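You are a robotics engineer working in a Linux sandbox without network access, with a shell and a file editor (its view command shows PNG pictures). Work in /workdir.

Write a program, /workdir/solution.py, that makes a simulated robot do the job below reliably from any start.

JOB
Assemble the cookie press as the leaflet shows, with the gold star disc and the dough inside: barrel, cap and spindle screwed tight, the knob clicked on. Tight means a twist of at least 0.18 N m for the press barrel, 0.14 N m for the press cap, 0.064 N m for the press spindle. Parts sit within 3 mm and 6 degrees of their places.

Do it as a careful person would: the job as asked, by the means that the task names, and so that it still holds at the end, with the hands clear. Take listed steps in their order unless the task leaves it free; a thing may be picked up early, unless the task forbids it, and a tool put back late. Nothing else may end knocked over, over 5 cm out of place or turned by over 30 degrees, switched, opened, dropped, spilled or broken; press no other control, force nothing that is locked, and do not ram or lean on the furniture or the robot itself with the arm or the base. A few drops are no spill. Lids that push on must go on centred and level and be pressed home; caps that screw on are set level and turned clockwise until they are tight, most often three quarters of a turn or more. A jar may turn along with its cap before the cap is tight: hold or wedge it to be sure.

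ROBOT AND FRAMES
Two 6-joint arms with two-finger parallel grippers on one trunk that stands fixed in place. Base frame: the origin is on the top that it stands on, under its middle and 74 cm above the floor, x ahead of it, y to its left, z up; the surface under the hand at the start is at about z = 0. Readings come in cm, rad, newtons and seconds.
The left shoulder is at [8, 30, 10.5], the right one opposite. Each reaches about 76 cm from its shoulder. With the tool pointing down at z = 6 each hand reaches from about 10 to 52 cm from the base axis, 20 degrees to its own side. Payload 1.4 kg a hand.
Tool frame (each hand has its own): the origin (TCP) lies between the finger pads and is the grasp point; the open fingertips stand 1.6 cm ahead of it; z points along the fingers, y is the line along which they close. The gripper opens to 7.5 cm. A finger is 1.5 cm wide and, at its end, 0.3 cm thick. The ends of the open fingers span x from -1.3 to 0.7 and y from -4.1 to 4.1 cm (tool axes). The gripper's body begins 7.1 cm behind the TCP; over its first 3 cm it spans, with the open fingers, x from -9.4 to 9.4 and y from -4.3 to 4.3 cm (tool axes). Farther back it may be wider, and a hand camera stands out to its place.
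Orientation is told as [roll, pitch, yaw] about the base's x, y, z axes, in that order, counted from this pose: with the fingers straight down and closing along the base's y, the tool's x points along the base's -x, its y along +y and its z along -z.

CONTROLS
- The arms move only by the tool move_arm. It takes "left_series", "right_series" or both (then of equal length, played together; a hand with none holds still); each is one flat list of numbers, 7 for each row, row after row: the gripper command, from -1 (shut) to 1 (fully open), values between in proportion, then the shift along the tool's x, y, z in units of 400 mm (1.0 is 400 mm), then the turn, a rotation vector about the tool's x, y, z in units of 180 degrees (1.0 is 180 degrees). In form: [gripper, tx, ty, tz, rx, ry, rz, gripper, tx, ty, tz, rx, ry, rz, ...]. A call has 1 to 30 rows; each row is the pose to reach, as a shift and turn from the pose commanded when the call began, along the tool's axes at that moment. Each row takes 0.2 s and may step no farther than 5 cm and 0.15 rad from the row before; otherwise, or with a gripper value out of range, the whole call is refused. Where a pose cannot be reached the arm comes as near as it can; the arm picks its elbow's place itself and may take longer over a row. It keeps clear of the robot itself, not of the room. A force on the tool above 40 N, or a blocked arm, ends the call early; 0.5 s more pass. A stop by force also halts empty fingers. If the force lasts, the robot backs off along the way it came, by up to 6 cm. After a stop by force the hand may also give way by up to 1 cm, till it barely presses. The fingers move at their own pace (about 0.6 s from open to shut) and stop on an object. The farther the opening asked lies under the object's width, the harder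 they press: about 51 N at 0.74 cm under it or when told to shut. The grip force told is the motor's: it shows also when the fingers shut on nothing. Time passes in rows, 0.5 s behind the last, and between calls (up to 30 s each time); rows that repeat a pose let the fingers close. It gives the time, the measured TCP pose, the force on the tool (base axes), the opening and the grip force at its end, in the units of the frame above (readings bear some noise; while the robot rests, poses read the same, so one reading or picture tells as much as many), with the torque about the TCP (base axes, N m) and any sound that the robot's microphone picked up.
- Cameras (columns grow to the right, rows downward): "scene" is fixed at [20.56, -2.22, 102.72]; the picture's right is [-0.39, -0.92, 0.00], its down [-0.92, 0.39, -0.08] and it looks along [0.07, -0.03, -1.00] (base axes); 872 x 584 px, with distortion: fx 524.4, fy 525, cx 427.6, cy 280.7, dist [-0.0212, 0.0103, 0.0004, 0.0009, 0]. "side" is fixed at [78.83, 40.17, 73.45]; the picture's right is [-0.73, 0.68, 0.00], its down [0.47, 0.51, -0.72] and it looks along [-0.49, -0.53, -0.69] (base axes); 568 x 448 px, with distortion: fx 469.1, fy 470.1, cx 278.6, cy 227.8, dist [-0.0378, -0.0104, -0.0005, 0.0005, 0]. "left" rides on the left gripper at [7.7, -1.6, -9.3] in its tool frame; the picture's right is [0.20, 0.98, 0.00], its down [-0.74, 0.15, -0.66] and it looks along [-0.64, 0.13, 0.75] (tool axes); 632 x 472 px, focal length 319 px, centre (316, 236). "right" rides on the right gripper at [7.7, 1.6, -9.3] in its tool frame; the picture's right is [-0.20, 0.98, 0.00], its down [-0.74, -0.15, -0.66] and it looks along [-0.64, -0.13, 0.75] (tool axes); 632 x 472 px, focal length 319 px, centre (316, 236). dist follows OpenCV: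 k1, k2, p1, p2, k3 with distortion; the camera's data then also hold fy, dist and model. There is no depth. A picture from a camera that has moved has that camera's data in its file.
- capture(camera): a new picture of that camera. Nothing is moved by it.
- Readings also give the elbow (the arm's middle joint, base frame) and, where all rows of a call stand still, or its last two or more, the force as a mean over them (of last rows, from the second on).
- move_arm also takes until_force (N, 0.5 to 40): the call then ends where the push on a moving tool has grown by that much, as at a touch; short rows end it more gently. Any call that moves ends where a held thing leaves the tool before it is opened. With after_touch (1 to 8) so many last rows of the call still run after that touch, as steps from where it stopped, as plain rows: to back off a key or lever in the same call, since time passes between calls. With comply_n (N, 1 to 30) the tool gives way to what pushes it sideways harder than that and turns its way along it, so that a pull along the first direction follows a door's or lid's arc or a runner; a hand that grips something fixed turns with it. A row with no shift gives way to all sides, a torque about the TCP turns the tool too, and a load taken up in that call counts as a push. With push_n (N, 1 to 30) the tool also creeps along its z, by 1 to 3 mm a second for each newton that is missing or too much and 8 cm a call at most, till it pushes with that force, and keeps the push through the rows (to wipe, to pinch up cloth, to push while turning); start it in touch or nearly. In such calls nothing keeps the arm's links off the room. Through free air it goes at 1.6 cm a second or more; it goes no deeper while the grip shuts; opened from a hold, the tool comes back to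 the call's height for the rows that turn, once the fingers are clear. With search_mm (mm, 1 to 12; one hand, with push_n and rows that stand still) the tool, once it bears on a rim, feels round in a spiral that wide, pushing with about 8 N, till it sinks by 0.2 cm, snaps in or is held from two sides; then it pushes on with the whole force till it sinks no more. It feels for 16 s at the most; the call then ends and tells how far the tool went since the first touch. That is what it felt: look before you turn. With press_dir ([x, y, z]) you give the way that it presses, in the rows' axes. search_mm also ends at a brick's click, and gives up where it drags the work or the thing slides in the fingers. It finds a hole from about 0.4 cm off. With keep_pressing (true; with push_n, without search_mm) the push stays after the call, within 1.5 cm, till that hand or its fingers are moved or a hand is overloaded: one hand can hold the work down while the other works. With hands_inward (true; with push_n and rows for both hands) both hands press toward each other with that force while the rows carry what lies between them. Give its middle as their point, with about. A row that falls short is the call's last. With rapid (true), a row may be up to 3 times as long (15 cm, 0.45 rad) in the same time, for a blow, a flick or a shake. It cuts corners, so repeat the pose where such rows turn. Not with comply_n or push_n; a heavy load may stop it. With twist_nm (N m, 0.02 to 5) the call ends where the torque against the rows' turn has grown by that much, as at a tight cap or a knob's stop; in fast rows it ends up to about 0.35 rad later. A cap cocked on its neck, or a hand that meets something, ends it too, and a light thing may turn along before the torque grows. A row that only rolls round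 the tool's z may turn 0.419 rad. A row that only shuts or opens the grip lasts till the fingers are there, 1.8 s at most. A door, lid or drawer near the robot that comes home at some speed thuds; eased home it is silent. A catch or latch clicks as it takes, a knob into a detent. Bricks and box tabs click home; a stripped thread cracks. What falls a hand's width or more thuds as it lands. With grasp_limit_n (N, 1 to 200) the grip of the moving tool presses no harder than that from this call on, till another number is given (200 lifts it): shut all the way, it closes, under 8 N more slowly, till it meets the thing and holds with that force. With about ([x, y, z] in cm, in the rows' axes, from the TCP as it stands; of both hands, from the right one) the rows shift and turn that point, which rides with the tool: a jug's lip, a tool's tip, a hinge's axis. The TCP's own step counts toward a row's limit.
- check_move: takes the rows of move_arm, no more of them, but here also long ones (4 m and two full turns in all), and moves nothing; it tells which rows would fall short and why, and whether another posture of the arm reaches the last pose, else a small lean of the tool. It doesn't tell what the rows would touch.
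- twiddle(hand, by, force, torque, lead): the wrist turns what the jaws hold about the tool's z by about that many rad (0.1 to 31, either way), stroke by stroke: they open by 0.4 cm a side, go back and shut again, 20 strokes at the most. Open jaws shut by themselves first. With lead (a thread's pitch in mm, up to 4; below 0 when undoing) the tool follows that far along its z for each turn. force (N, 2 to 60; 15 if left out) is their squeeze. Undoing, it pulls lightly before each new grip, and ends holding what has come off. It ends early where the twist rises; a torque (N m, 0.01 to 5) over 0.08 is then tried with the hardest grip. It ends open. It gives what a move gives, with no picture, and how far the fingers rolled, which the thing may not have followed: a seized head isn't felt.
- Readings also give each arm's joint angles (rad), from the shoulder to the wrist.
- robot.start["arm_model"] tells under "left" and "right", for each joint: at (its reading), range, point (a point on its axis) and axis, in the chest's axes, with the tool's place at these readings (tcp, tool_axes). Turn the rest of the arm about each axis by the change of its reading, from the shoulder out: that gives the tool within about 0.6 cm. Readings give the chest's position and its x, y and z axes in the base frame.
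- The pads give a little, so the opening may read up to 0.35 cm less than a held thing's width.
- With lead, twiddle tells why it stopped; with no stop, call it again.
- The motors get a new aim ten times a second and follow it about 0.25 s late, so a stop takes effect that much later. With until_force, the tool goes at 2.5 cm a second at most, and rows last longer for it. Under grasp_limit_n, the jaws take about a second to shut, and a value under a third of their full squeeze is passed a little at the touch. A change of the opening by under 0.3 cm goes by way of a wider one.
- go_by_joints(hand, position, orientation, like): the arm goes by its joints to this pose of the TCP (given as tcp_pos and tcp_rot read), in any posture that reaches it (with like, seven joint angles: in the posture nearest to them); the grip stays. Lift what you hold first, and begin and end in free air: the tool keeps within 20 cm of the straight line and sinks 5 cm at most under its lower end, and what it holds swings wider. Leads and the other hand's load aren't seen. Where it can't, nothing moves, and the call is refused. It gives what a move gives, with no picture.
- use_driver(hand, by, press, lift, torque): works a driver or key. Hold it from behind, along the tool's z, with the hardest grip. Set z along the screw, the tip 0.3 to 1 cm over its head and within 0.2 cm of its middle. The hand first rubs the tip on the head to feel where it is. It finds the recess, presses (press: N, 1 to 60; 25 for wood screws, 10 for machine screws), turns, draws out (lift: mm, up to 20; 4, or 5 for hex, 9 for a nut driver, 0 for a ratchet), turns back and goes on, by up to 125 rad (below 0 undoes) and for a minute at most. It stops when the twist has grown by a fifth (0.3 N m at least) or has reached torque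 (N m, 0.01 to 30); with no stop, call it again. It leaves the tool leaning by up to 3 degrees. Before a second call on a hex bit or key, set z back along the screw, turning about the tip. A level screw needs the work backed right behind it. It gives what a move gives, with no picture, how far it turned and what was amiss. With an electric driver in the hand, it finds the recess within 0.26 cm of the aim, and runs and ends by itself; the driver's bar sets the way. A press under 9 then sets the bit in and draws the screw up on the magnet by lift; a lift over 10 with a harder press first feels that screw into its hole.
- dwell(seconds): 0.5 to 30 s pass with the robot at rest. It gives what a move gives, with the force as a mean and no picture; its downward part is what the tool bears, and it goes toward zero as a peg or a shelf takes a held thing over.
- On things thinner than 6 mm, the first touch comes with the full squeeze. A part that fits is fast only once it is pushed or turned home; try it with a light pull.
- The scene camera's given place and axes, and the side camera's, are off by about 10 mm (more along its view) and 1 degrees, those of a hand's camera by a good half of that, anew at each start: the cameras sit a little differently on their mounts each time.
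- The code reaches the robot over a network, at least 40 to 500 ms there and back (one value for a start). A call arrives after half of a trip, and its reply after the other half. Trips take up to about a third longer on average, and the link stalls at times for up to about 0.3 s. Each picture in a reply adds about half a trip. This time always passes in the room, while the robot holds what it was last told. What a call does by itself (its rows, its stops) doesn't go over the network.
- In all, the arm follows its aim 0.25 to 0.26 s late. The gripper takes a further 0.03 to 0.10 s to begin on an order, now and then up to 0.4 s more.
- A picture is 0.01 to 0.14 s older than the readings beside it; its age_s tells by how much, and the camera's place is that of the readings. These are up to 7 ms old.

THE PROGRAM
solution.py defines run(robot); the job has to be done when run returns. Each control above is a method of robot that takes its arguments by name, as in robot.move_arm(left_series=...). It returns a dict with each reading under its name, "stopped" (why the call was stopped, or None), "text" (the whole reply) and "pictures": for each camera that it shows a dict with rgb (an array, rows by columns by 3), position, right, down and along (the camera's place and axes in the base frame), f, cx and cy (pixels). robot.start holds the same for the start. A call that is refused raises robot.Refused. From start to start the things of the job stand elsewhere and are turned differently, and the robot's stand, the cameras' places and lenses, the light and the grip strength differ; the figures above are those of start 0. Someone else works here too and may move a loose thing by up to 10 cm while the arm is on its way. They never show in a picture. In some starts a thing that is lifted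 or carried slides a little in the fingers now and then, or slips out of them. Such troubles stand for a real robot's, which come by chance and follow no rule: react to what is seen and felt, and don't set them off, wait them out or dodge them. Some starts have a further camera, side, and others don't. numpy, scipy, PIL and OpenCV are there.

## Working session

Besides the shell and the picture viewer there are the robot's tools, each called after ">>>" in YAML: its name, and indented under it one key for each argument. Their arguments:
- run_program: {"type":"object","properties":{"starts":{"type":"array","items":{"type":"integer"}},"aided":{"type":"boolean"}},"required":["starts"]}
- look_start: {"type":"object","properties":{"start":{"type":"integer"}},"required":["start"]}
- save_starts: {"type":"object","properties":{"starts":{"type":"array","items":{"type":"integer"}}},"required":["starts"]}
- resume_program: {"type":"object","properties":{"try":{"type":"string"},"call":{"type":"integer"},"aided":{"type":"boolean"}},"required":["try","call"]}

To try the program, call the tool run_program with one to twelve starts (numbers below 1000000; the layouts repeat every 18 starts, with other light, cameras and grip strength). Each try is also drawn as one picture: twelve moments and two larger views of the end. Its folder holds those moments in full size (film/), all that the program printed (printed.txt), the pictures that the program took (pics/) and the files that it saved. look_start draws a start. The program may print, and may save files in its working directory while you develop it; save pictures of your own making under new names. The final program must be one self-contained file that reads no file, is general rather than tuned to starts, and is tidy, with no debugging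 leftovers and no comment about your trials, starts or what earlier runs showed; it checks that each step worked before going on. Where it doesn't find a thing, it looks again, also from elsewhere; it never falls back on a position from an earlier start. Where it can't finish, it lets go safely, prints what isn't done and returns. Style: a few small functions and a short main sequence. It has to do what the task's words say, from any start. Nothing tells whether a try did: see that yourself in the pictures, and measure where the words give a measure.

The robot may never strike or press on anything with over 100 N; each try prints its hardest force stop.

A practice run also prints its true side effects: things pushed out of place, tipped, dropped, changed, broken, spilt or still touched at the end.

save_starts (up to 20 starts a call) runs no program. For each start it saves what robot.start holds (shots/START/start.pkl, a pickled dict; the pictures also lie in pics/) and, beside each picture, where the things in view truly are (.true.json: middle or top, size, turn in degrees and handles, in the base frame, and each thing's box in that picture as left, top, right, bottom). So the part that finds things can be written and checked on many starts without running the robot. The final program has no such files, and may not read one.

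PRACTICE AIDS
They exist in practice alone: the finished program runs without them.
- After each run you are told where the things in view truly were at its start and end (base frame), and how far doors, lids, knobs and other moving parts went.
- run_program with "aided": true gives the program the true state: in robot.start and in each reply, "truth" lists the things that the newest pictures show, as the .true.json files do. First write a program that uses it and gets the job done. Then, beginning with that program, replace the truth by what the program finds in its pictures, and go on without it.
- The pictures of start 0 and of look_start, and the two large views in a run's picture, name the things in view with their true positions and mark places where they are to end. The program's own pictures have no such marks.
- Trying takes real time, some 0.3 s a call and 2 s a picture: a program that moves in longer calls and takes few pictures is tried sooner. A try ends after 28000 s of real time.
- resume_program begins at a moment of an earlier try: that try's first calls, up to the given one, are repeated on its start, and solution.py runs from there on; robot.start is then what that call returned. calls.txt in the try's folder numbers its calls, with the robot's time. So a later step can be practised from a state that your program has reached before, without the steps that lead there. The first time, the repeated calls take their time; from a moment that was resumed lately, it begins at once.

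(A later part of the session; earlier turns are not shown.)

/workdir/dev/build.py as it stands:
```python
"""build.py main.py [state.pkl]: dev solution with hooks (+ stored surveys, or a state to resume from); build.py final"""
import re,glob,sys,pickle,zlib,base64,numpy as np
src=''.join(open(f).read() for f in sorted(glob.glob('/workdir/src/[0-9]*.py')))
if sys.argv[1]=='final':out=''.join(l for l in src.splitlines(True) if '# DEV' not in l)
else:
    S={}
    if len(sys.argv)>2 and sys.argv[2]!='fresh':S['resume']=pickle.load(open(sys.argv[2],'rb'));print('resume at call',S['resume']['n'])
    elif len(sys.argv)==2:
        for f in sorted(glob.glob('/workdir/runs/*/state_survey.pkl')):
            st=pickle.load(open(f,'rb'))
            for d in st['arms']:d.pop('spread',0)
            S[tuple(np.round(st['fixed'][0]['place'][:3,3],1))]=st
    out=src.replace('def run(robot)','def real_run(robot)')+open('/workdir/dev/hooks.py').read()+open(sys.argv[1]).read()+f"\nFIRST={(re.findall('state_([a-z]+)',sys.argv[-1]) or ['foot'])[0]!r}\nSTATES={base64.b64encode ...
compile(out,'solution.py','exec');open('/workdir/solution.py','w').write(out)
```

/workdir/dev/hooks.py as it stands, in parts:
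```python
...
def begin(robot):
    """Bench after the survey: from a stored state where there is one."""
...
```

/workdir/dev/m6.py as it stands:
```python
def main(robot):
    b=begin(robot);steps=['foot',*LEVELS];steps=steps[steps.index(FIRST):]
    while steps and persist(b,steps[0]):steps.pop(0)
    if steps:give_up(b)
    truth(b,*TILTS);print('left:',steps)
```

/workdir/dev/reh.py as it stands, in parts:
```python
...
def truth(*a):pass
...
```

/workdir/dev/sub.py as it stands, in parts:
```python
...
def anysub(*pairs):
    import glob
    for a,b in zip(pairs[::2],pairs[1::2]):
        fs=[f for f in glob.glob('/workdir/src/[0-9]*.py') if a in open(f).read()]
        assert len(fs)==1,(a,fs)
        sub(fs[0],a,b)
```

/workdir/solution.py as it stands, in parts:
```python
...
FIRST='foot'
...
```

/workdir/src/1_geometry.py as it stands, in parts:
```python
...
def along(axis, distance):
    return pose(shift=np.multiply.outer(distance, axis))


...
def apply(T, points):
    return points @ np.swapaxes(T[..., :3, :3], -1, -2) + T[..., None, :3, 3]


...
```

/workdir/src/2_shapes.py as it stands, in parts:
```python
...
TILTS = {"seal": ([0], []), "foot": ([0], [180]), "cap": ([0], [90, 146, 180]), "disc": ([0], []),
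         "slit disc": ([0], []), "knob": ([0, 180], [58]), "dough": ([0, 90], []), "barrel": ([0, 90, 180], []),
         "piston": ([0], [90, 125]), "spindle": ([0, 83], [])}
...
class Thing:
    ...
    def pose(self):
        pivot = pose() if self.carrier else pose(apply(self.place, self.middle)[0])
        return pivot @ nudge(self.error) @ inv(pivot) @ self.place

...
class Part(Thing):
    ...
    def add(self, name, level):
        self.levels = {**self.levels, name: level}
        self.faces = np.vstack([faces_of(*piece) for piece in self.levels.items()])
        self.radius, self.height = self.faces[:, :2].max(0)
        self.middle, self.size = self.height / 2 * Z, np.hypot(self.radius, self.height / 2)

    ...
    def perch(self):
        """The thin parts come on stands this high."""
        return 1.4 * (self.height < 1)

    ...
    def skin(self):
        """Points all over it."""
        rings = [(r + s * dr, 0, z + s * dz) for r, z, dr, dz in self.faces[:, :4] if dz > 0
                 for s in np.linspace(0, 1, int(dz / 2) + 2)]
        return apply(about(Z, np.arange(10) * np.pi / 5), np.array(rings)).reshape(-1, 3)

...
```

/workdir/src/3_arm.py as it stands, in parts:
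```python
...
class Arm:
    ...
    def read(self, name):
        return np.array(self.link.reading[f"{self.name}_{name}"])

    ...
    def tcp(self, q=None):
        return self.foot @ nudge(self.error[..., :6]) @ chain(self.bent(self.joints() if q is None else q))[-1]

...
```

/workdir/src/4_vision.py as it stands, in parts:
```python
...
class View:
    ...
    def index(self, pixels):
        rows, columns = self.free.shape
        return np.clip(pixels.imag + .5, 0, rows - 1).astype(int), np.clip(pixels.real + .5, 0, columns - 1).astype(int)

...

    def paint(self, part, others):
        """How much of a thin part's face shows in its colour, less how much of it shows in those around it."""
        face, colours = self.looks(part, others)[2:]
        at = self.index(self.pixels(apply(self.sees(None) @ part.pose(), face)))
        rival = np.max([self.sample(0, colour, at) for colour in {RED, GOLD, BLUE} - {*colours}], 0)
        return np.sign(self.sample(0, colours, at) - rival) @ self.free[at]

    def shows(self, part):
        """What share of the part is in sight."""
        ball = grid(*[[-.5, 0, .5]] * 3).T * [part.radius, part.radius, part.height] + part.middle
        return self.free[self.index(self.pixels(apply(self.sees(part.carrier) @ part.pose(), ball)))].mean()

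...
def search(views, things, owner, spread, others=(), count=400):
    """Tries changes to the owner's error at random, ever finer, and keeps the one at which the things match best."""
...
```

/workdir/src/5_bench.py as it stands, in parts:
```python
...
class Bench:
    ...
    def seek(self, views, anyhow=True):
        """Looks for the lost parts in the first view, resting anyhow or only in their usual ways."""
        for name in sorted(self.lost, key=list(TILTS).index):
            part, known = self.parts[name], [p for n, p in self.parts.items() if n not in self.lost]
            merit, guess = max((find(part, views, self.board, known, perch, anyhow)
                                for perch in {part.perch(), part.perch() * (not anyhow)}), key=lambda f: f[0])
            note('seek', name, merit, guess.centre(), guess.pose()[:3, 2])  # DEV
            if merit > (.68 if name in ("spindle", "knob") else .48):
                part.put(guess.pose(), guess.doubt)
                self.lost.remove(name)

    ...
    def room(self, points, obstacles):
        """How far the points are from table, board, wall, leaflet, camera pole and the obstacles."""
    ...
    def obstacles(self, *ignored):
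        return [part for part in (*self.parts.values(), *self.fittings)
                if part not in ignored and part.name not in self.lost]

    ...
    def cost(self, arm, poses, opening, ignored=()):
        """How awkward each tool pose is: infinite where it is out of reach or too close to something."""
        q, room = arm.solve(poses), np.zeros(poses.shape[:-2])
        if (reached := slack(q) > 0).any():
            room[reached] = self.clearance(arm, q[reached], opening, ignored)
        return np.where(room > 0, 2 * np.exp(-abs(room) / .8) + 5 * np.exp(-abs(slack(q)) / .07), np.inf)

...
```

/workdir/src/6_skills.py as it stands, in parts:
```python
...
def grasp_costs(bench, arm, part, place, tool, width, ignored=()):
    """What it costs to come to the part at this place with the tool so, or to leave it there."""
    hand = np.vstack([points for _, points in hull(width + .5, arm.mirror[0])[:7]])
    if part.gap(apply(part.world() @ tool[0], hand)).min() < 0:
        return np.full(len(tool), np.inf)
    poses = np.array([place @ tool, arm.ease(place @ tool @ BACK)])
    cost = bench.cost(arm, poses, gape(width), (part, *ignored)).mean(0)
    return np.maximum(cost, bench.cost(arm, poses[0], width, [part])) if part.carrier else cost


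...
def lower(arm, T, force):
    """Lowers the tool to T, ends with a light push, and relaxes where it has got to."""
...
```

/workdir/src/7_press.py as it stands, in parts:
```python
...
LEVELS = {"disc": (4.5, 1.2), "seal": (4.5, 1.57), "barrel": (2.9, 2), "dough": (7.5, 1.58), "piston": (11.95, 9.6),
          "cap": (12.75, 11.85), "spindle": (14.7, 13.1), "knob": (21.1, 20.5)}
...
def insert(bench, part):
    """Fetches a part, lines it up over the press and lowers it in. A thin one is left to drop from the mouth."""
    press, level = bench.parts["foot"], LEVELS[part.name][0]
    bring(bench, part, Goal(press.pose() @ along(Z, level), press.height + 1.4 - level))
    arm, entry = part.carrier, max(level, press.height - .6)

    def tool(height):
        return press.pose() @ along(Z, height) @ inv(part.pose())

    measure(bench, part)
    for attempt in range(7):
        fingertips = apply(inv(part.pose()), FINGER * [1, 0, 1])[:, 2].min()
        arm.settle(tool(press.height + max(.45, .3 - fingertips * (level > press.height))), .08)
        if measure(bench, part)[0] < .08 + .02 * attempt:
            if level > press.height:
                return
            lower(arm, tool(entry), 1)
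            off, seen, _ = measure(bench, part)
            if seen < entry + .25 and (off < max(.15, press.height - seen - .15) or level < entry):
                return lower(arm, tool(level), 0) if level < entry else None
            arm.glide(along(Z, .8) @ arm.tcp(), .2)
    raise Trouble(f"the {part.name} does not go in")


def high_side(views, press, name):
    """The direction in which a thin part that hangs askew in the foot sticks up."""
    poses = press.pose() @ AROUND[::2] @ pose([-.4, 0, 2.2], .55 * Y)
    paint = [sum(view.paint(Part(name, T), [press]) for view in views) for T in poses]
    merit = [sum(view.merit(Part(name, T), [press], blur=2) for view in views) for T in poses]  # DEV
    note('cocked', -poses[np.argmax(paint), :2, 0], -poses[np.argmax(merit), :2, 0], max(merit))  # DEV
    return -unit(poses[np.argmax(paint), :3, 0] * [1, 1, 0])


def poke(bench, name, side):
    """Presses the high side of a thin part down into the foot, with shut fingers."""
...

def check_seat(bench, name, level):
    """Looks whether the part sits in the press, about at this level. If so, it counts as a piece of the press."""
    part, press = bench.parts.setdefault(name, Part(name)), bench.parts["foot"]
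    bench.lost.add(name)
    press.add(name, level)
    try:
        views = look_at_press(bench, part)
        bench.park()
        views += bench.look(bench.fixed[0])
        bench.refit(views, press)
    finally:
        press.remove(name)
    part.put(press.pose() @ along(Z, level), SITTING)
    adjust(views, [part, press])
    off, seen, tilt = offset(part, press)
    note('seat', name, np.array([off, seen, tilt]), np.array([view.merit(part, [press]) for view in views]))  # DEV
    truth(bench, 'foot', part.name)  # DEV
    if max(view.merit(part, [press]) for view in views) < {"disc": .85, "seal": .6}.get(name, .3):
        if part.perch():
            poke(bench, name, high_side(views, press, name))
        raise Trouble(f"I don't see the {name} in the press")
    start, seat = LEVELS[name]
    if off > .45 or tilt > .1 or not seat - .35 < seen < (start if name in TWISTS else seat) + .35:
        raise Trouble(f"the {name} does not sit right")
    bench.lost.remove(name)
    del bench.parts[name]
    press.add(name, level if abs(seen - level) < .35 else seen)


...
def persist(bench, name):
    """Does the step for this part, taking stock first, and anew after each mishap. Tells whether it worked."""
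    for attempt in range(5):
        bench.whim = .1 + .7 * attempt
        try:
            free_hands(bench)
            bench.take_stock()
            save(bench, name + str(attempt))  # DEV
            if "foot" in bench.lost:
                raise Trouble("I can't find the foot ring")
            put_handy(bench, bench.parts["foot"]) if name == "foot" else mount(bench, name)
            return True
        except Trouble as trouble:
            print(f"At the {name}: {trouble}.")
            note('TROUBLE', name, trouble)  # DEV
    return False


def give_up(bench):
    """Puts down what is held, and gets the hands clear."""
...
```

```bash
cd /workdir && for r in 039_start20 039_start23; do echo == $r; grep -E "cocked|TROUBLE|seat|TRUE" runs/$r/notes.txt | sed 's/  */ /g' | cut -c1-260 | tail -22; done; cat dev/hooks.py
```

```text
== 039_start20
[60 82s] TRUE foot [33.1, -2.2, 2.9] t0 y128; disc [32.9, -2.0, 6.3] t1 y-49;
[68 105s] TRUE foot [33.1, -2.2, 2.9] t0 y128; disc [33.0, -2.3, 5.3] t2 y-48;
[75 132s] TRUE foot [33.1, -2.2, 2.9] t0 y128; disc [33.1, -2.1, 5.4] t2 y-48;
[87 184s] seat disc [0.05 1.25 0. ] [-0.32 0.05 0.74]
[88 186s] TRUE foot [33.1, -2.1, 2.9] t0 y128; disc [33.1, -2.1, 3.9] t75 y-30;
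[88 186s] cocked [-0.15 0.84] [ 0.8 -0.29] 1.78
[96 226s] TRUE foot [33.1, -2.1, 2.9] t0 y128; disc [32.9, -1.8, 3.4] t26 y-55;
[100 242s] TRUE foot [33.1, -2.1, 2.9] t0 y128; disc [32.9, -1.8, 3.4] t26 y-54;
[102 252s] TROUBLE disc the right arm was stopped: stopped in row 11 (right hand): the force on the tool passed its limit at 40 N (the readings are from after the stop); the commanded pose is now the measured one
[149 420s] seat disc [0.17 1.19 0.01] [1.22 0.55 1.72]
[150 422s] TRUE foot [33.1, -2.1, 2.9] t0 y128; disc [33.0, -2.2, 2.6] t0 y-49;
[175 485s] TRUE foot [33.1, -2.1, 2.9] t0 y128; seal [33.0, -2.0, 6.7] t1 y-39;
[180 499s] TRUE foot [33.1, -2.1, 2.9] t0 y128; seal [33.0, -2.1, 5.3] t0 y-39;
[191 534s] seat seal [0.09 1.56 0.02] [0.42 0.78 1.11]
[192 535s] TRUE foot [33.1, -2.1, 2.9] t0 y128; seal [33.0, -2.1, 3.0] t0 y-39;
[193 537s] TRUE foot [33.1, -2.1, 2.9] t0 y128; disc [33.0, -2.2, 2.6] t0 y-49; seal [33.0, -2.1, 3.0] t0 y-39;
== 039_start23
[60 71s] TRUE foot [36.6, -2.8, 2.9] t0 y-123; disc [36.8, -2.5, 6.6] t1 y-127;
[67 83s] TRUE foot [36.6, -2.8, 2.9] t0 y-123; disc [36.4, -2.8, 5.4] t0 y-128;
[72 89s] TRUE foot [36.6, -2.8, 2.9] t0 y-123; disc [36.6, -2.7, 5.3] t0 y-128;
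[86 131s] seat disc [0.07 1.15 0. ] [0.19 0.12 0.67]
[87 133s] TRUE foot [36.6, -2.7, 2.9] t0 y-123; disc [36.5, -2.4, 3.4] t152 y171;
[87 133s] cocked [-0.15 0.84] [-0.15 0.84] 2.11
[95 173s] TRUE foot [36.6, -2.7, 2.9] t0 y-123; disc [36.5, -2.4, 3.4] t154 y171;
[100 192s] TRUE foot [36.6, -2.7, 2.9] t0 y-123; disc [36.5, -2.4, 3.4] t154 y171;
[105 214s] TRUE foot [36.6, -2.7, 2.9] t0 y-123; disc [36.5, -2.4, 3.4] t154 y171;
[105 214s] TROUBLE disc I don't see the disc in the press
[145 354s] TROUBLE disc the disc is not where I saw it
[148 362s] TRUE foot [36.6, -2.7, 2.9] t0 y-123; disc [36.5, -2.4, 3.4] t154 y171; seal [38.5, 11.7, 2.8] t0 y-90;


# ---------------------------------------------------------------- DEV hooks
import pickle,time,sys,traceback,zlib,base64
np.set_printoptions(precision=2,suppress=True,linewidth=220)
import resource
DEV={'t0':time.time(),'n':0,'pic':0,'log':[],'truth':{}}
def note(*a,level=1):
    s=' '.join(f'{x:.2f}' if isinstance(x,(float,np.floating)) else str(x) for x in a)
    with open('notes.txt','a') as f:f.write(f"{'  '*(level-1)}[{DEV['n']} {time.time()-DEV['t0']:.0f}s] {s}\n")
NAMES={'press foot ring':'foot','star disc':'disc','sealing ring':'seal','dough roll':'dough','press piston':'piston','press barrel':'barrel','press cap':'cap','press spindle':'spindle','press knob':'knob','slit disc':'slit disc'}
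_do=Link.do
def do(self,control,**k):
    _do(self,control,**k);DEV['n']+=1;r=self.reading
    DEV['log'].append((DEV['n'],control,k,{a:b for a,b in r.items() if a!='pictures'}))
    odd={a[:60]:str(v)[:140] for a,v in r.items() if v and not a.startswith(('left_','right_','chest','truth','text','pict','clock','stopped ')) and 'allow a turn' not in a}
    if odd:note('ODD',odd)
Link.do=do
_look=Bench.look
def look(self,*c):
    v=_look(self,*c);DEV['n']+=len(c)
    for x in v:x.reading={a:b for a,b in self.link.reading.items() if a!='pictures'}
    return v
Bench.look=look
def truth(bench,*names):
    r=bench.link.robot.capture(camera='scene');DEV['n']+=1
    t={NAMES.get(x['name']):x for x in r.get('truth',[])}
    DEV['truth']=t;note('TRUE',*[f"{n} {t[n]['centre']} t{t[n]['tilt']} y{t[n]['yaw']:.0f};" for n in names if n in t])
def crop(v,t,things=(),size=300):
    T=v.sees(t.carrier)@t.pose();m=apply(T,t.middle);c=v.pixels(m)[0];r=(t.size+1.2)*v.lens['f']/m[0,2]*norm(m)/m[0,2];k=size/2/r
    im=cv2.warpAffine(v.lens['rgb'][...,::-1].copy(),np.array([[k,0,size/2-k*c.real],[0,k,size/2-k*c.imag]]),(size,size),flags=cv2.INTER_CUBIC)
    for x,col in zip(things,((0,255,0),(255,255,0),(255,0,255))):
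        U=v.pixels(apply(v.sees(x.carrier)@x.pose(),v.looks(x,things)[0]))
        for u in (U[v.free[v.index(U)]>0]-c)*k:
            if abs(u)<size:cv2.circle(im,(round(u.real+size/2),round(u.imag+size/2)),1,col,-1)
    return im
_refit=Bench.refit
def refit(self,views,*parts,**k):
    hand=views[0].camera in self.arms
    if hand:pickle.dump((dump(self),dumpviews(views),[pv(p) for p in parts],k),open(f"case_{DEV['n']:04d}_{parts[0].name}.pkl",'wb'))
    b=[p.pose() for p in parts];m=_refit(self,views,*parts,**k)
    note('refit',m,*[f'{p.name} {(p.pose()-T)[:3,3]} ax {(p.pose()-T)[:3,2]}' for p,T in zip(parts,b)],level=1 if hand or m<.45 else 2)
    if hand:cv2.imwrite(f"fit_{DEV['n']:04d}_{parts[0].name}.jpg",np.hstack([crop(v,parts[0],parts) for v in views]))
    return m
Bench.refit=refit
_close=close_on
def close_on(bench,part,plan,force):
    note('close_on',part.name,plan.arm.name,plan.cost,'lean',np.degrees(np.arctan2(-plan.tool[2,0],-plan.tool[2,2])),'h',plan.grasp.height,part.centre())
    try:_close(bench,part,plan,force)
    finally:note(' width',plan.arm.read('width'),'miss',(inv(part.world()@plan.tool)@plan.arm.tcp())[:3,3],'bias',plan.arm.bias*1000)
def pv(p):return {**vars(p),'carrier':p.carrier and p.carrier.name}
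def dump(bench):
    return {'n':DEV['n'],'reading':{a:b for a,b in bench.link.reading.items() if a!='pictures'},'lost':bench.lost,'board':vars(bench.board),'fixed':[vars(c) for c in bench.fixed],
        'arms':[{**vars(a),'link':None,'held':a.held and a.held.name} for a in bench.arms],'parts':{k:pv(p) for k,p in bench.parts.items()}}
def dumpviews(views):return [(v.camera.name,{**v.lens,'rgb':cv2.imencode('.png',v.lens['rgb'])[1]},v.reading,v.doubt) for v in views]
def save(bench,tag):
    bench.link.do('dwell',seconds=.5);pickle.dump(dump(bench),open(f'state_{tag}.pkl','wb'));note('SAVED',tag)
def restore(robot,st):
    b=Bench.__new__(Bench);b.link=Link(robot);mk=lambda C,d:(lambda o:(vars(o).update(d),o)[1])(C.__new__(C))
    b.board=mk(Board,st['board']);b.fixed=[mk(Thing,d) for d in st['fixed']];b.arms=[mk(Arm,d) for d in st['arms']];b.parts={k:mk(Part,d) for k,d in st['parts'].items()};b.lost=set(st['lost'])
    b.fittings=[Part(name,b.board.pose()@pose([x,y,BOARD[2]])) for name,x,y in FITTINGS]
    for a in b.arms:a.link=b.link;a.supposed=None;a.held=a.held and b.parts[a.held]
    for k,p in b.parts.items():
        p.carrier=p.carrier and b.arms[p.carrier=='left']
        if not hasattr(p,'levels'):
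            p.levels={k:0};left=len(p.faces)-len(PROFILES[k])
            for m in LEVELS if k=='foot' else ():
                if left>0:p.levels[m]=LEVELS[m][1];left-=len(PROFILES[m])
        p.add(k,0)
    if 'left_width' not in robot.start:b.link.reading=st['reading']
    return b
def begin(robot):
    """Bench after the survey: from a stored state where there is one."""
    S=pickle.loads(zlib.decompress(base64.b64decode(STATES)))
    if 'resume' in S:DEV['n']=S['resume']['n'];return restore(robot,S['resume'])
    key=tuple(np.round(robot.start['pictures']['scene']['position'],1))
    if key in S:
        b=restore(robot,S[key])
        for arm in b.arms:
            arm.aim=arm.joints();arm.renew_aim();x,y,_=chain(arm.aim)[-1][:3,3]
            arm.move(route([arm.aim,*joint_angles(pose([(x,y,14),(x,y,18)],[0*Y,-.2*Y])@DOWN),PARK]))
    else:b=Bench(robot);b.survey()
    save(b,'survey');return b
def run(robot):
    try:main(robot)
    except Exception:s=traceback.format_exc();note(s);print(s[-120:])
    finally:pickle.dump(DEV['log'],open('log.pkl','wb'));print('took',round(time.time()-DEV['t0']),'cpu',round(time.process_time()),'MB',resource.getrusage(0).ru_maxrss//1000)
```

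```bash
cd /workdir && python3 - <<'E'
import glob,re,collections
D=collections.defaultdict(list);L=collections.defaultdict(list)
for f in sorted(glob.glob('runs/0[23]*/notes.txt')):
    first=True
    for l in open(f):
        if 'learned' in l or 'SAVED' in l:first=False
        m=re.search(r'\] seek ([a-z ]+) (-?[\d.]+) (.*)',l)
        if m:(D if first else L)[m[1]].append((float(m[2]),f[5:16],m[3]))
for k,v in D.items():print(k,len(v),sorted(x[0] for x in v)[:8])
print()
for k,v in L.items():
    print(k,len(v))
    for x in v:
        if x[0]>.42:print('   ',x[0],x[1],re.sub(' +',' ',x[2]))
E
```

```text
seal 29 [1.25, 1.29, 1.3, 1.3, 1.3, 1.31, 1.31, 1.33]
foot 29 [1.03, 1.04, 1.04, 1.05, 1.09, 1.09, 1.1, 1.1]
cap 29 [0.7, 0.8, 0.96, 0.99, 1.0, 1.01, 1.1, 1.13]
disc 29 [0.82, 0.84, 0.84, 0.85, 0.85, 0.87, 0.9, 0.93]
slit disc 29 [0.89, 0.96, 0.96, 1.0, 1.01, 1.04, 1.05, 1.06]
knob 29 [1.07, 1.08, 1.11, 1.12, 1.14, 1.15, 1.17, 1.21]
dough 39 [0.11, 0.14, 0.17, 0.19, 0.21, 0.21, 0.22, 0.23]
barrel 29 [0.79, 0.79, 0.83, 0.83, 0.84, 0.85, 0.87, 0.87]
piston 29 [0.6, 0.61, 0.63, 0.67, 0.68, 0.68, 1.0, 1.01]
spindle 29 [0.86, 0.86, 0.87, 0.87, 0.89, 0.9, 0.91, 0.91]

disc 64
    1.02 035_start21 [30.44 13.49 2.8 ] [0. 0. 1.]
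    0.77 035_start26 [34.7 12.51 2.08] [-0.37 -0.19 0.91]
    0.92 037_start22 [24.31 13.4 0.19] [-0. 0. 1.]
    0.54 037_start24 [28.65 11.07 2.39] [-0.24 -0.25 0.94]
    0.63 037_start25 [32.92 13.12 2.48] [ 0.43 -0.01 0.9 ]
    0.75 037_start28 [25.59 16.69 0.83] [-0.28 0.01 0.96]
    0.66 038_start23 [10.58 43.89 2.02] [-0.05 0.28 0.96]
    0.51 039_start23 [10.51 43.94 1.97] [-0.04 0.28 0.96]
barrel 1
    0.49 032_start18 [ 60.65 -16.31 3.67] [ 0.99 -0.16 0. ]
dough 64
    1.17 035_start31 [38.7 -5.16 3.07] [-0.86 -0.51 -0. ]
foot 6
    1.17 032_start27 [ 32.89 -26.73 2.92] [-0. 0. 1.]
    1.1 035_start31 [34.5 2.48 2.93] [-0. 0. 1.]
    1.12 036_start18 [ 21.67 -11.91 1.71] [-0. 0. 1.]
    1.09 036_start20 [35.12 -6.68 2.93] [-0. 0. 1.]
    1.11 038_start20 [34.76 -4.6 2.94] [-0. 0. 1.]
    1.4 038_start21 [ 17.24 -15.37 1.71] [0. 0. 1.]
cap 2
    1.42 035_start19 [ 18.57 -18.74 1.51] [-0. 0. 1.]
    1.25 036_start24 [ 20.4 -39.06 1.51] [0. 0. 1.]
knob 1
    1.54 035_start30 [ 23.15 -26.24 1.43] [-0. -0. 1.]
piston 1
    0.6 036_start21 [21.84 8.8 1.55] [-0. 0. 1.]
spindle 1
    1.07 036_start21 [ 36.18 -13.13 2.22] [ 0.76 -0.64 0.12]
seal 4
    1.4 037_start22 [37.61 10.32 1.44] [-0. -0. 1.]
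    1.49 037_start24 [23.97 16.79 0.2 ] [-0. -0. 1.]
    1.51 037_start25 [39.42 12.6 2.87] [-0. -0. 1.]
    1.37 037_start28 [39.35 8.1 1.45] [-0. -0. 1.]
```

```bash
cd /workdir && cat dev/sub.py && cp -r src src_bak_poke && python3 - <<'E'
import sys;sys.path.insert(0,'dev')
import re
def rep(f,a,b):
    s=open(f).read();assert s.count(a)==1,(f,a,s.count(a));open(f,'w').write(s.replace(a,b))
def cut(f,a,b):
    s=open(f).read();i=s.index(a);j=s.index(b,i);open(f,'w').write(s[:i]+s[j:])
cut('src/7_press.py','def high_side','def check_seat')
rep('src/7_press.py','''        if part.perch():
            poke(bench, name, high_side(views, press, name))
''','')
cut('src/4_vision.py','    def paint(','    def shows(')
rep('src/7_press.py','for attempt in range(5):\n        bench.whim = .1 + .7 * attempt','for attempt in range(7):\n        bench.whim = .1 + .6 * attempt')
rep('src/6_skills.py','''    return np.maximum(cost, bench.cost(arm, poses[0], width, [part])) if part.carrier else cost
''','''    closing = bench.cost(arm, poses[0], width if part.carrier else width + .8, (part, *ignored))
    return np.maximum(cost, closing if part.carrier else closing - 1)
''')
rep('src/5_bench.py','''            if merit > (.68 if name in ("spindle", "knob") else .48):
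''','''            floats = anyhow and self.room(apply(guess.pose(), guess.skin()), self.obstacles()).min() > .7
            if merit > (.68 if name in ("spindle", "knob") else .48) + .25 * floats:
''')
E
grep -n "grasp_costs(" src/*.py
```

```text
def sub(p,*pairs):
    import glob
    p=glob.glob(f'/workdir/src/{p}*.py')[0] if isinstance(p,int) else p;s=open(p).read()
    for a,b in zip(pairs[::2],pairs[1::2]):
        assert a in s,a
        s=s.replace(a,b)
    open(p,'w').write(s)
def between(p,a,b,new):
    import glob
    p=glob.glob(f'/workdir/src/{p}*.py')[0] if isinstance(p,int) else p;s=open(p).read()
    i=s.index(a);j=s.index(b,i) if b else len(s)
    open(p,'w').write(s[:i]+new+s[j:])
def anysub(*pairs):
    import glob
    for a,b in zip(pairs[::2],pairs[1::2]):
        fs=[f for f in glob.glob('/workdir/src/[0-9]*.py') if a in open(f).read()]
        assert len(fs)==1,(a,fs)
        sub(fs[0],a,b)
src/6_skills.py:44:def grasp_costs(bench, arm, part, place, tool, width, ignored=()):
src/6_skills.py:68:            cost = grasp_costs(bench, arm, part, part.world(), tool, grasp.width)
src/7_press.py:112:        cost = grasp_costs(bench, arm, press, press.pose(), tool, grasp.width, [bench.other(arm)])
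src/7_press.py:171:        holding = grasp_costs(bench, helper, press, tipped, holds, FOOT_HOLD.width, [arm]) + angle * press.height / 3
```

```bash
cd /workdir && python3 - <<'E'
import sys;sys.path.insert(0,'dev')
from sub import *
anysub('''    closing = bench.cost(arm, poses[0], width if part.carrier else width + .8, (part, *ignored))
    return np.maximum(cost, closing if part.carrier else closing - 1)
''','''    if part.carrier:
        return np.maximum(cost, bench.cost(arm, poses[0], width, [part]))
    return np.where(bench.cost(arm, poses[0], width + .8, (part, *ignored)) < np.inf, cost, np.inf)
''')
E
cat dev/reh.py
```

```text
"""kinematic rehearsal: reh.py layouts..."""
exec(open('/workdir/dev/base.py').read())
import json,traceback
OUT=[]
def note(*a,**k):
    if a[0] in('TROUBLE',):OUT.append('!! '+str(a[2]))
def truth(*a):pass
def save(*a):pass
def stalled(*a):return False
class Fake:
    class Refused(Exception):pass
    def __init__(s):
        s.T={n:chain(PARK)[-1] for n in('left','right')};s.w={'left':7.5,'right':7.5};s.thing={'left':0,'right':0};s.start=s.r()
    def r(s,**k):
        o={'pictures':{},'stopped':None,'text':'click',**k}
        for n,T in s.T.items():
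            T=pose([6,30 if n=='left' else -30,0])@T@DOWN
            o.update({n+'_tcp_pos':T[:3,3],n+'_tcp_rot':Rotation.from_matrix(T[:3,:3]).as_euler('xyz'),n+'_width':s.w[n],n+'_wrist_force':np.zeros(3),n+'_wrist_torque':np.zeros(3)})
        return o
    def dwell(s,**k):return s.r()
    def go_by_joints(s,**k):return s.r()
    def move_arm(s,twist_nm=None,**k):
        n='left' if 'left_series' in k else 'right';row=np.reshape(k[n+'_series'],(-1,7))[-1]
        s.T[n]=s.T[n]@nudge(row[1:]*np.repeat([40,np.pi],3));o=(row[0]+1)*3.75;s.w[n]=o if o>.01 else s.thing[n]
        return s.r(stopped='x',text='torque grew') if twist_nm else s.r()
class V:camera=0;doubt=1;paint=lambda *a:0;shows=lambda s,p:0;merit=lambda *a:1
adjust=lambda *a,**k:0;STIFFNESS=STIFFNESS*1000
Bench.look=lambda s,*c:[V(),V()]
Bench.refit=lambda s,*a:1
_close=close_on
def close_on(bench,part,plan,force):
    bench.link.robot.thing[plan.arm.name]=plan.grasp.width-.1
    OUT.append(f"{'H' if part.carrier else ''}{plan.arm.name[0]}{np.degrees(np.arctan2(-plan.tool[2,0],-plan.tool[2,2])):.0f}/{plan.cost:.1f}");_close(bench,part,plan,force)
_w=Bench.watch
def watch(s,*a):
    try:_w(s,*a);d=norm((a[0].tcp()@a[0].eye())[:3,3]-a[1]);OUT.extend([f'w{d:.0f}']*int(d>30))
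    except Trouble:OUT.append('NOWATCH');raise
Bench.watch=watch
def bench_of(n):
    b=Bench(Fake());b.fixed=[0]
    for a in b.arms:a.mount=MO[a.name];a.bias*=0
    tp=truth_poses([t for f in glob.glob(f'/workdir/shots/{n}/pics/*.true.json') for t in json.load(open(f))['things']])
    b.board.put(tp.pop('board'),STILL);b.parts={k:Part(k,T,RESTING) for k,T in tp.items()};b.lost=set()
    b.fittings=[Part(name,b.board.pose()@pose([x,y,BOARD[2]])) for name,x,y in FITTINGS]
    return b
if __name__=='__main__':
  for n in map(int,sys.argv[1:]):
    b=bench_of(n);t=time.time();OUT.clear()
    for name in ['foot',*LEVELS]:
        OUT.append('|'+name[:4])
        try:ok=name in b.parts and persist(b,name)
        except Exception:OUT.append(traceback.format_exc()[-400:]);break
        if name=='foot':OUT.append(str(b.parts['foot'].pose()[:2,3].round()))
        elif not ok:
            b.parts.pop(name,0);b.parts['foot'].add(name,LEVELS[name][1])
            for a in b.arms:a.held=None
    print('L',n,f'{time.time()-t:.0f}s',*OUT,flush=True)
```

```bash
cd /workdir && sed -i "s/'text':'click',\*\*k/'text':'click','heard':'snap',**k/" dev/reh.py && python3 dev/build.py dev/m6.py fresh && cat dev/base.py | head -20; (OMP_NUM_THREADS=1 timeout 560 python3 dev/reh.py 0 1 2 3 4 5 6 7 8 > /tmp/r1.txt 2>&1 &) ; OMP_NUM_THREADS=1 timeout 560 python3 dev/reh.py 9 10 11 12 13 14 15 16 17 > /tmp/r2.txt 2>&1; sleep 5; cat /tmp/r1.txt /tmp/r2.txt | cut -c1-420
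```

```text
import pickle,glob,time,sys
for _f in sorted(glob.glob('/workdir/src/[0-9]*.py')):exec(compile(open(_f).read(),_f,'exec'))
np.set_printoptions(precision=2,suppress=True,linewidth=220);cv2.setNumThreads(1)
MO={'left':pose([7.75,-1.6,-9.31],[-.5995,-.488,1.3025]),'right':pose([7.75,1.6,-9.31],[-.515,-.633,1.690])}
NAMES={'press foot ring':'foot','star disc':'disc','sealing ring':'seal','dough roll':'dough','press piston':'piston','press barrel':'barrel','press cap':'cap','press spindle':'spindle','press knob':'knob','slit disc':'slit disc'}
def truth_poses(tr):
    o={}
    for t in tr:
        if t['name'] in NAMES:
            a,y=np.radians([t['tilt'],t['yaw']-90]);n=NAMES[t['name']]
            o[n]=pose(t['centre'])@about(Z,y)@about(Y,a)@along(Z,-Part(n).height/2)
        elif 'board' in t['name']:o['board']=pose([*t['centre'][:2],0])@about(Z,np.radians(t['yaw']+90))
    return o
class FakeRobot:
    def __init__(s,start):s.start=start
def load(n):
    st,L=pickle.load(open(f'/workdir/runs/020_start{n}/log.pkl','rb'));r=Link(FakeRobot(st));arms={s:Arm(r,s) for s in('right','left')};views=[];tr=[];cams=dict(arms)
    for c,reading,cap in L:
        p=cap['pictures'][c];tr+=cap['truth'];reading=dict(reading)
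        if c in arms:
L 0 35s |foot r-0/0.5 [18. -2.] |disc l-0/1.0 |seal l-0/1.3 |barr l25/0.7 l-0/-25.0 r20/0.0 l80/3.8 |doug r25/1.8 |pist r25/1.7 |cap r15/2.1 r10/-12.8 r20/0.0 l75/3.4 |spin r-65/4.4 r30/-6.2 r20/0.0 l70/3.1 |knob l35/1.5
L 1 34s |foot r-0/0.5 [ 27. -11.] |disc l20/1.6 |seal l20/1.7 |barr l25/0.7 r-0/-25.0 r10/0.0 l80/3.0 |doug r25/1.9 |pist r15/1.6 |cap r-30/2.8 r10/-14.8 r10/0.0 l80/3.1 |spin r-95/5.2 l95/2.7 r30/-6.2 r30/0.0 l70/2.8 |knob l50/1.8
L 2 27s |foot r-0/0.6 [33. -3.] |disc l10/1.4 |seal l10/1.3 |barr l25/0.6 r20/-13.5 l20/0.0 r80/3.3 |doug r25/1.9 |pist r25/1.7 |cap r-30/3.1 r20/-11.5 r20/0.0 l80/3.1 |spin r80/2.7 r40/-7.0 r30/0.0 l70/2.7 |knob r35/1.6
L 3 35s |foot r-0/0.4 [ 21. -12.] |disc l10/1.4 |seal l10/1.3 |barr r95/4.3 r-65/2.5 r-0/-25.0 r-0/0.0 l80/3.1 |doug r25/1.8 |pist r15/1.5 |cap r15/2.8 r-0/-25.0 r10/0.0 l80/3.5 |spin r65/2.6 r20/-3.5 l30/0.0 r70/3.4 |knob l35/1.7
L 4 33s |foot r-0/0.5 [21. -9.] |disc l-0/1.1 |seal l-0/1.3 |barr l25/0.6 r-0/-24.0 r-0/0.0 l80/3.5 |doug r25/1.8 |pist r15/1.5 |cap r15/2.2 r-0/-24.0 r-0/0.0 l80/3.5 |spin l95/3.3 r30/-6.2 r20/0.0 l70/3.2 |knob r50/2.3
L 5 28s |foot l-15/0.9 [37. -3.] |disc l10/1.5 |seal l10/1.6 |barr l95/4.3 r20/-12.5 r20/0.0 l80/3.6 |doug r80/3.0 |pist r25/1.7 |cap r-30/2.7 r20/-10.5 r30/0.0 l80/3.6 |spin r65/2.2 r50/-6.8 r30/0.0 l70/3.5 |knob r145/4.3 Hl35/3.9
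L 6 28s |foot r-0/0.5 [21.  1.] |disc l-0/1.0 |seal l-0/1.4 |barr l25/0.6 l-0/-24.0 r-0/0.0 l80/3.6 |doug r25/1.9 |pist r15/1.5 |cap r25/2.3 l10/-16.8 r30/0.0 l75/3.3 |spin l50/2.1 r30/-5.2 r30/0.0 l70/2.9 |knob l35/1.8
L 7 28s |foot r-0/0.4 [20. -4.] |disc l-0/1.1 |seal l-0/1.4 |barr l25/0.6 r-0/-25.0 r-0/0.0 l80/3.2 |doug l25/1.8 |pist r15/1.5 |cap r15/2.5 r10/-17.8 r20/0.0 l80/3.3 |spin r80/4.7 r30/-6.2 r20/0.0 l70/3.0 |knob l35/1.6
L 9 36s |foot r-0/0.5 [21.  1.] |disc l-0/1.0 |seal l-0/1.4 |barr r35/0.8 l-0/-24.0 r-0/0.0 l80/3.6 |doug l25/1.9 |pist r15/1.5 |cap r15/2.1 l10/-16.8 r20/0.0 l80/3.5 |spin r35/1.5 r30/-5.2 r30/0.0 l70/2.9 |knob r35/1.5
L 10 28s |foot l-0/0.5 [21. -4.] |disc l-0/0.9 |seal l-0/1.1 |barr l15/0.6 r-0/-25.0 r-0/0.0 l80/3.2 |doug r25/1.8 |pist r15/2.0 |cap r15/2.1 r10/-17.8 l30/0.0 r75/3.4 |spin r35/1.4 r30/-6.2 r20/0.0 l70/3.0 |knob l35/1.5
L 11 31s |foot r-0/0.5 [16. -3.] |disc l-0/1.0 |seal l10/1.4 |barr l25/0.6 r20/-12.5 r10/0.0 l80/4.2 |doug r25/1.8 |pist r15/1.5 |cap r15/2.1 r20/-10.5 r10/0.0 l75/3.6 |spin l35/0.8 r30/-6.2 l30/0.0 r70/3.4 |knob r50/2.2
L 12 30s |foot r-0/0.5 [20. -7.] |disc l-0/1.0 |seal l-0/1.2 |barr l25/0.6 r-0/-25.0 r-0/0.0 l80/3.3 |doug l25/1.8 |pist r15/1.6 |cap r15/2.1 r-0/-25.0 r20/0.0 l75/3.4 |spin r65/2.4 r30/-7.2 r20/0.0 l70/3.1 |knob l35/2.4
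L 13 34s |foot l15/1.0 [29.  4.] |disc l-0/1.0 |seal l-0/1.1 |barr l25/0.6 l10/-16.8 r20/0.0 l80/3.3 |doug r85/3.4 r65/3.5 |pist r25/1.8 |cap r-30/3.3 l20/-12.5 r20/0.0 l80/3.1 |spin r80/2.6 l40/-7.0 l30/0.0 r70/2.7 |knob r35/1.6
L 14 30s |foot r-0/0.6 [33. -9.] |disc l20/1.7 |seal l20/1.7 |barr r25/0.6 r10/-17.8 l30/0.0 r80/3.7 |doug r25/1.9 |pist r25/1.8 |cap r15/2.3 r20/-12.5 l30/0.0 r80/3.5 |spin r35/0.9 r40/-7.0 r30/0.0 l70/2.7 |knob r35/1.6
L 15 30s |foot r-0/0.5 [17.  1.] |disc l-0/0.9 |seal l-0/1.1 |barr l25/0.5 l10/-14.8 l30/0.0 r75/3.6 |doug l25/1.8 |pist l15/1.5 |cap r15/2.1 l10/-12.8 l30/0.0 r75/3.3 |spin r-50/2.6 r30/-5.2 l30/0.0 r70/3.1 |knob l35/1.6
L 16 26s |foot l-0/0.8 [21.  0.] |disc l-0/1.0 |seal l-0/1.3 |barr l35/0.8 r-0/-24.0 r-0/0.0 l80/3.3 |doug l25/1.8 |pist r-30/2.0 |cap r15/2.4 r10/-15.8 l30/0.0 r75/3.3 |spin r95/3.2 r30/-5.2 r30/0.0 l70/2.8 |knob r35/1.5
L 17 27s |foot r-0/0.6 [33. -3.] |disc l10/1.3 |seal l20/1.7 |barr l25/0.6 r20/-13.5 l20/0.0 r80/3.7 |doug l-85/4.0 |pist r25/1.7 |cap r-30/2.8 r20/-11.5 r20/0.0 l80/3.2 |spin r35/0.9 r40/-7.0 r30/0.0 l70/2.7 |knob r35/1.7
```

```bash
cd /workdir && cat > dev/m8.py <<'E'
def main(robot):
    global stroke,press_down
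    _s,_p,once=stroke,press_down,set()
    def stroke(bench,press,plan,steps,push,**stop):
        if not stop:
            steps-=12
            if steps<1:return True
        return _s(bench,press,plan,steps,push,**stop)
    def press_down(arm):
        if once or int(robot.start['pictures']['scene']['position'][0]*100)%2:return _p(arm)
        once.add(1);lower(arm,along(Z,-.8)@arm.tcp(),0)
    b=begin(robot);steps=['foot',*LEVELS];steps=steps[steps.index(FIRST):]
    while steps and persist(b,steps[0]):steps.pop(0)
    if steps:give_up(b)
    truth(b,*TILTS);print('left:',steps)
E
sed -i 's/once.add(1);lower(arm,along(Z,-.8)@arm.tcp(),0)/once.add(1);lower(arm,along(Z,-.7)@arm.tcp(),0)/' dev/m8.py; sleep 20; tail -1 /tmp/r1.txt | cut -c1-400; python3 dev/build.py dev/m8.py fresh
```

```text
L 8 31s |foot r-0/0.7 [20. -6.] |disc l-0/1.0 |seal l10/1.3 w34 |barr l25/0.6 r-0/-25.0 r-0/0.0 l75/3.4 |doug r25/1.9 |pist r15/2.0 |cap r15/2.1 r-0/-25.0 r20/0.0 l80/3.4 |spin r-65/5.6 r30/-7.2 r20/0.0 l70/3.0 |knob l50/2.0
```

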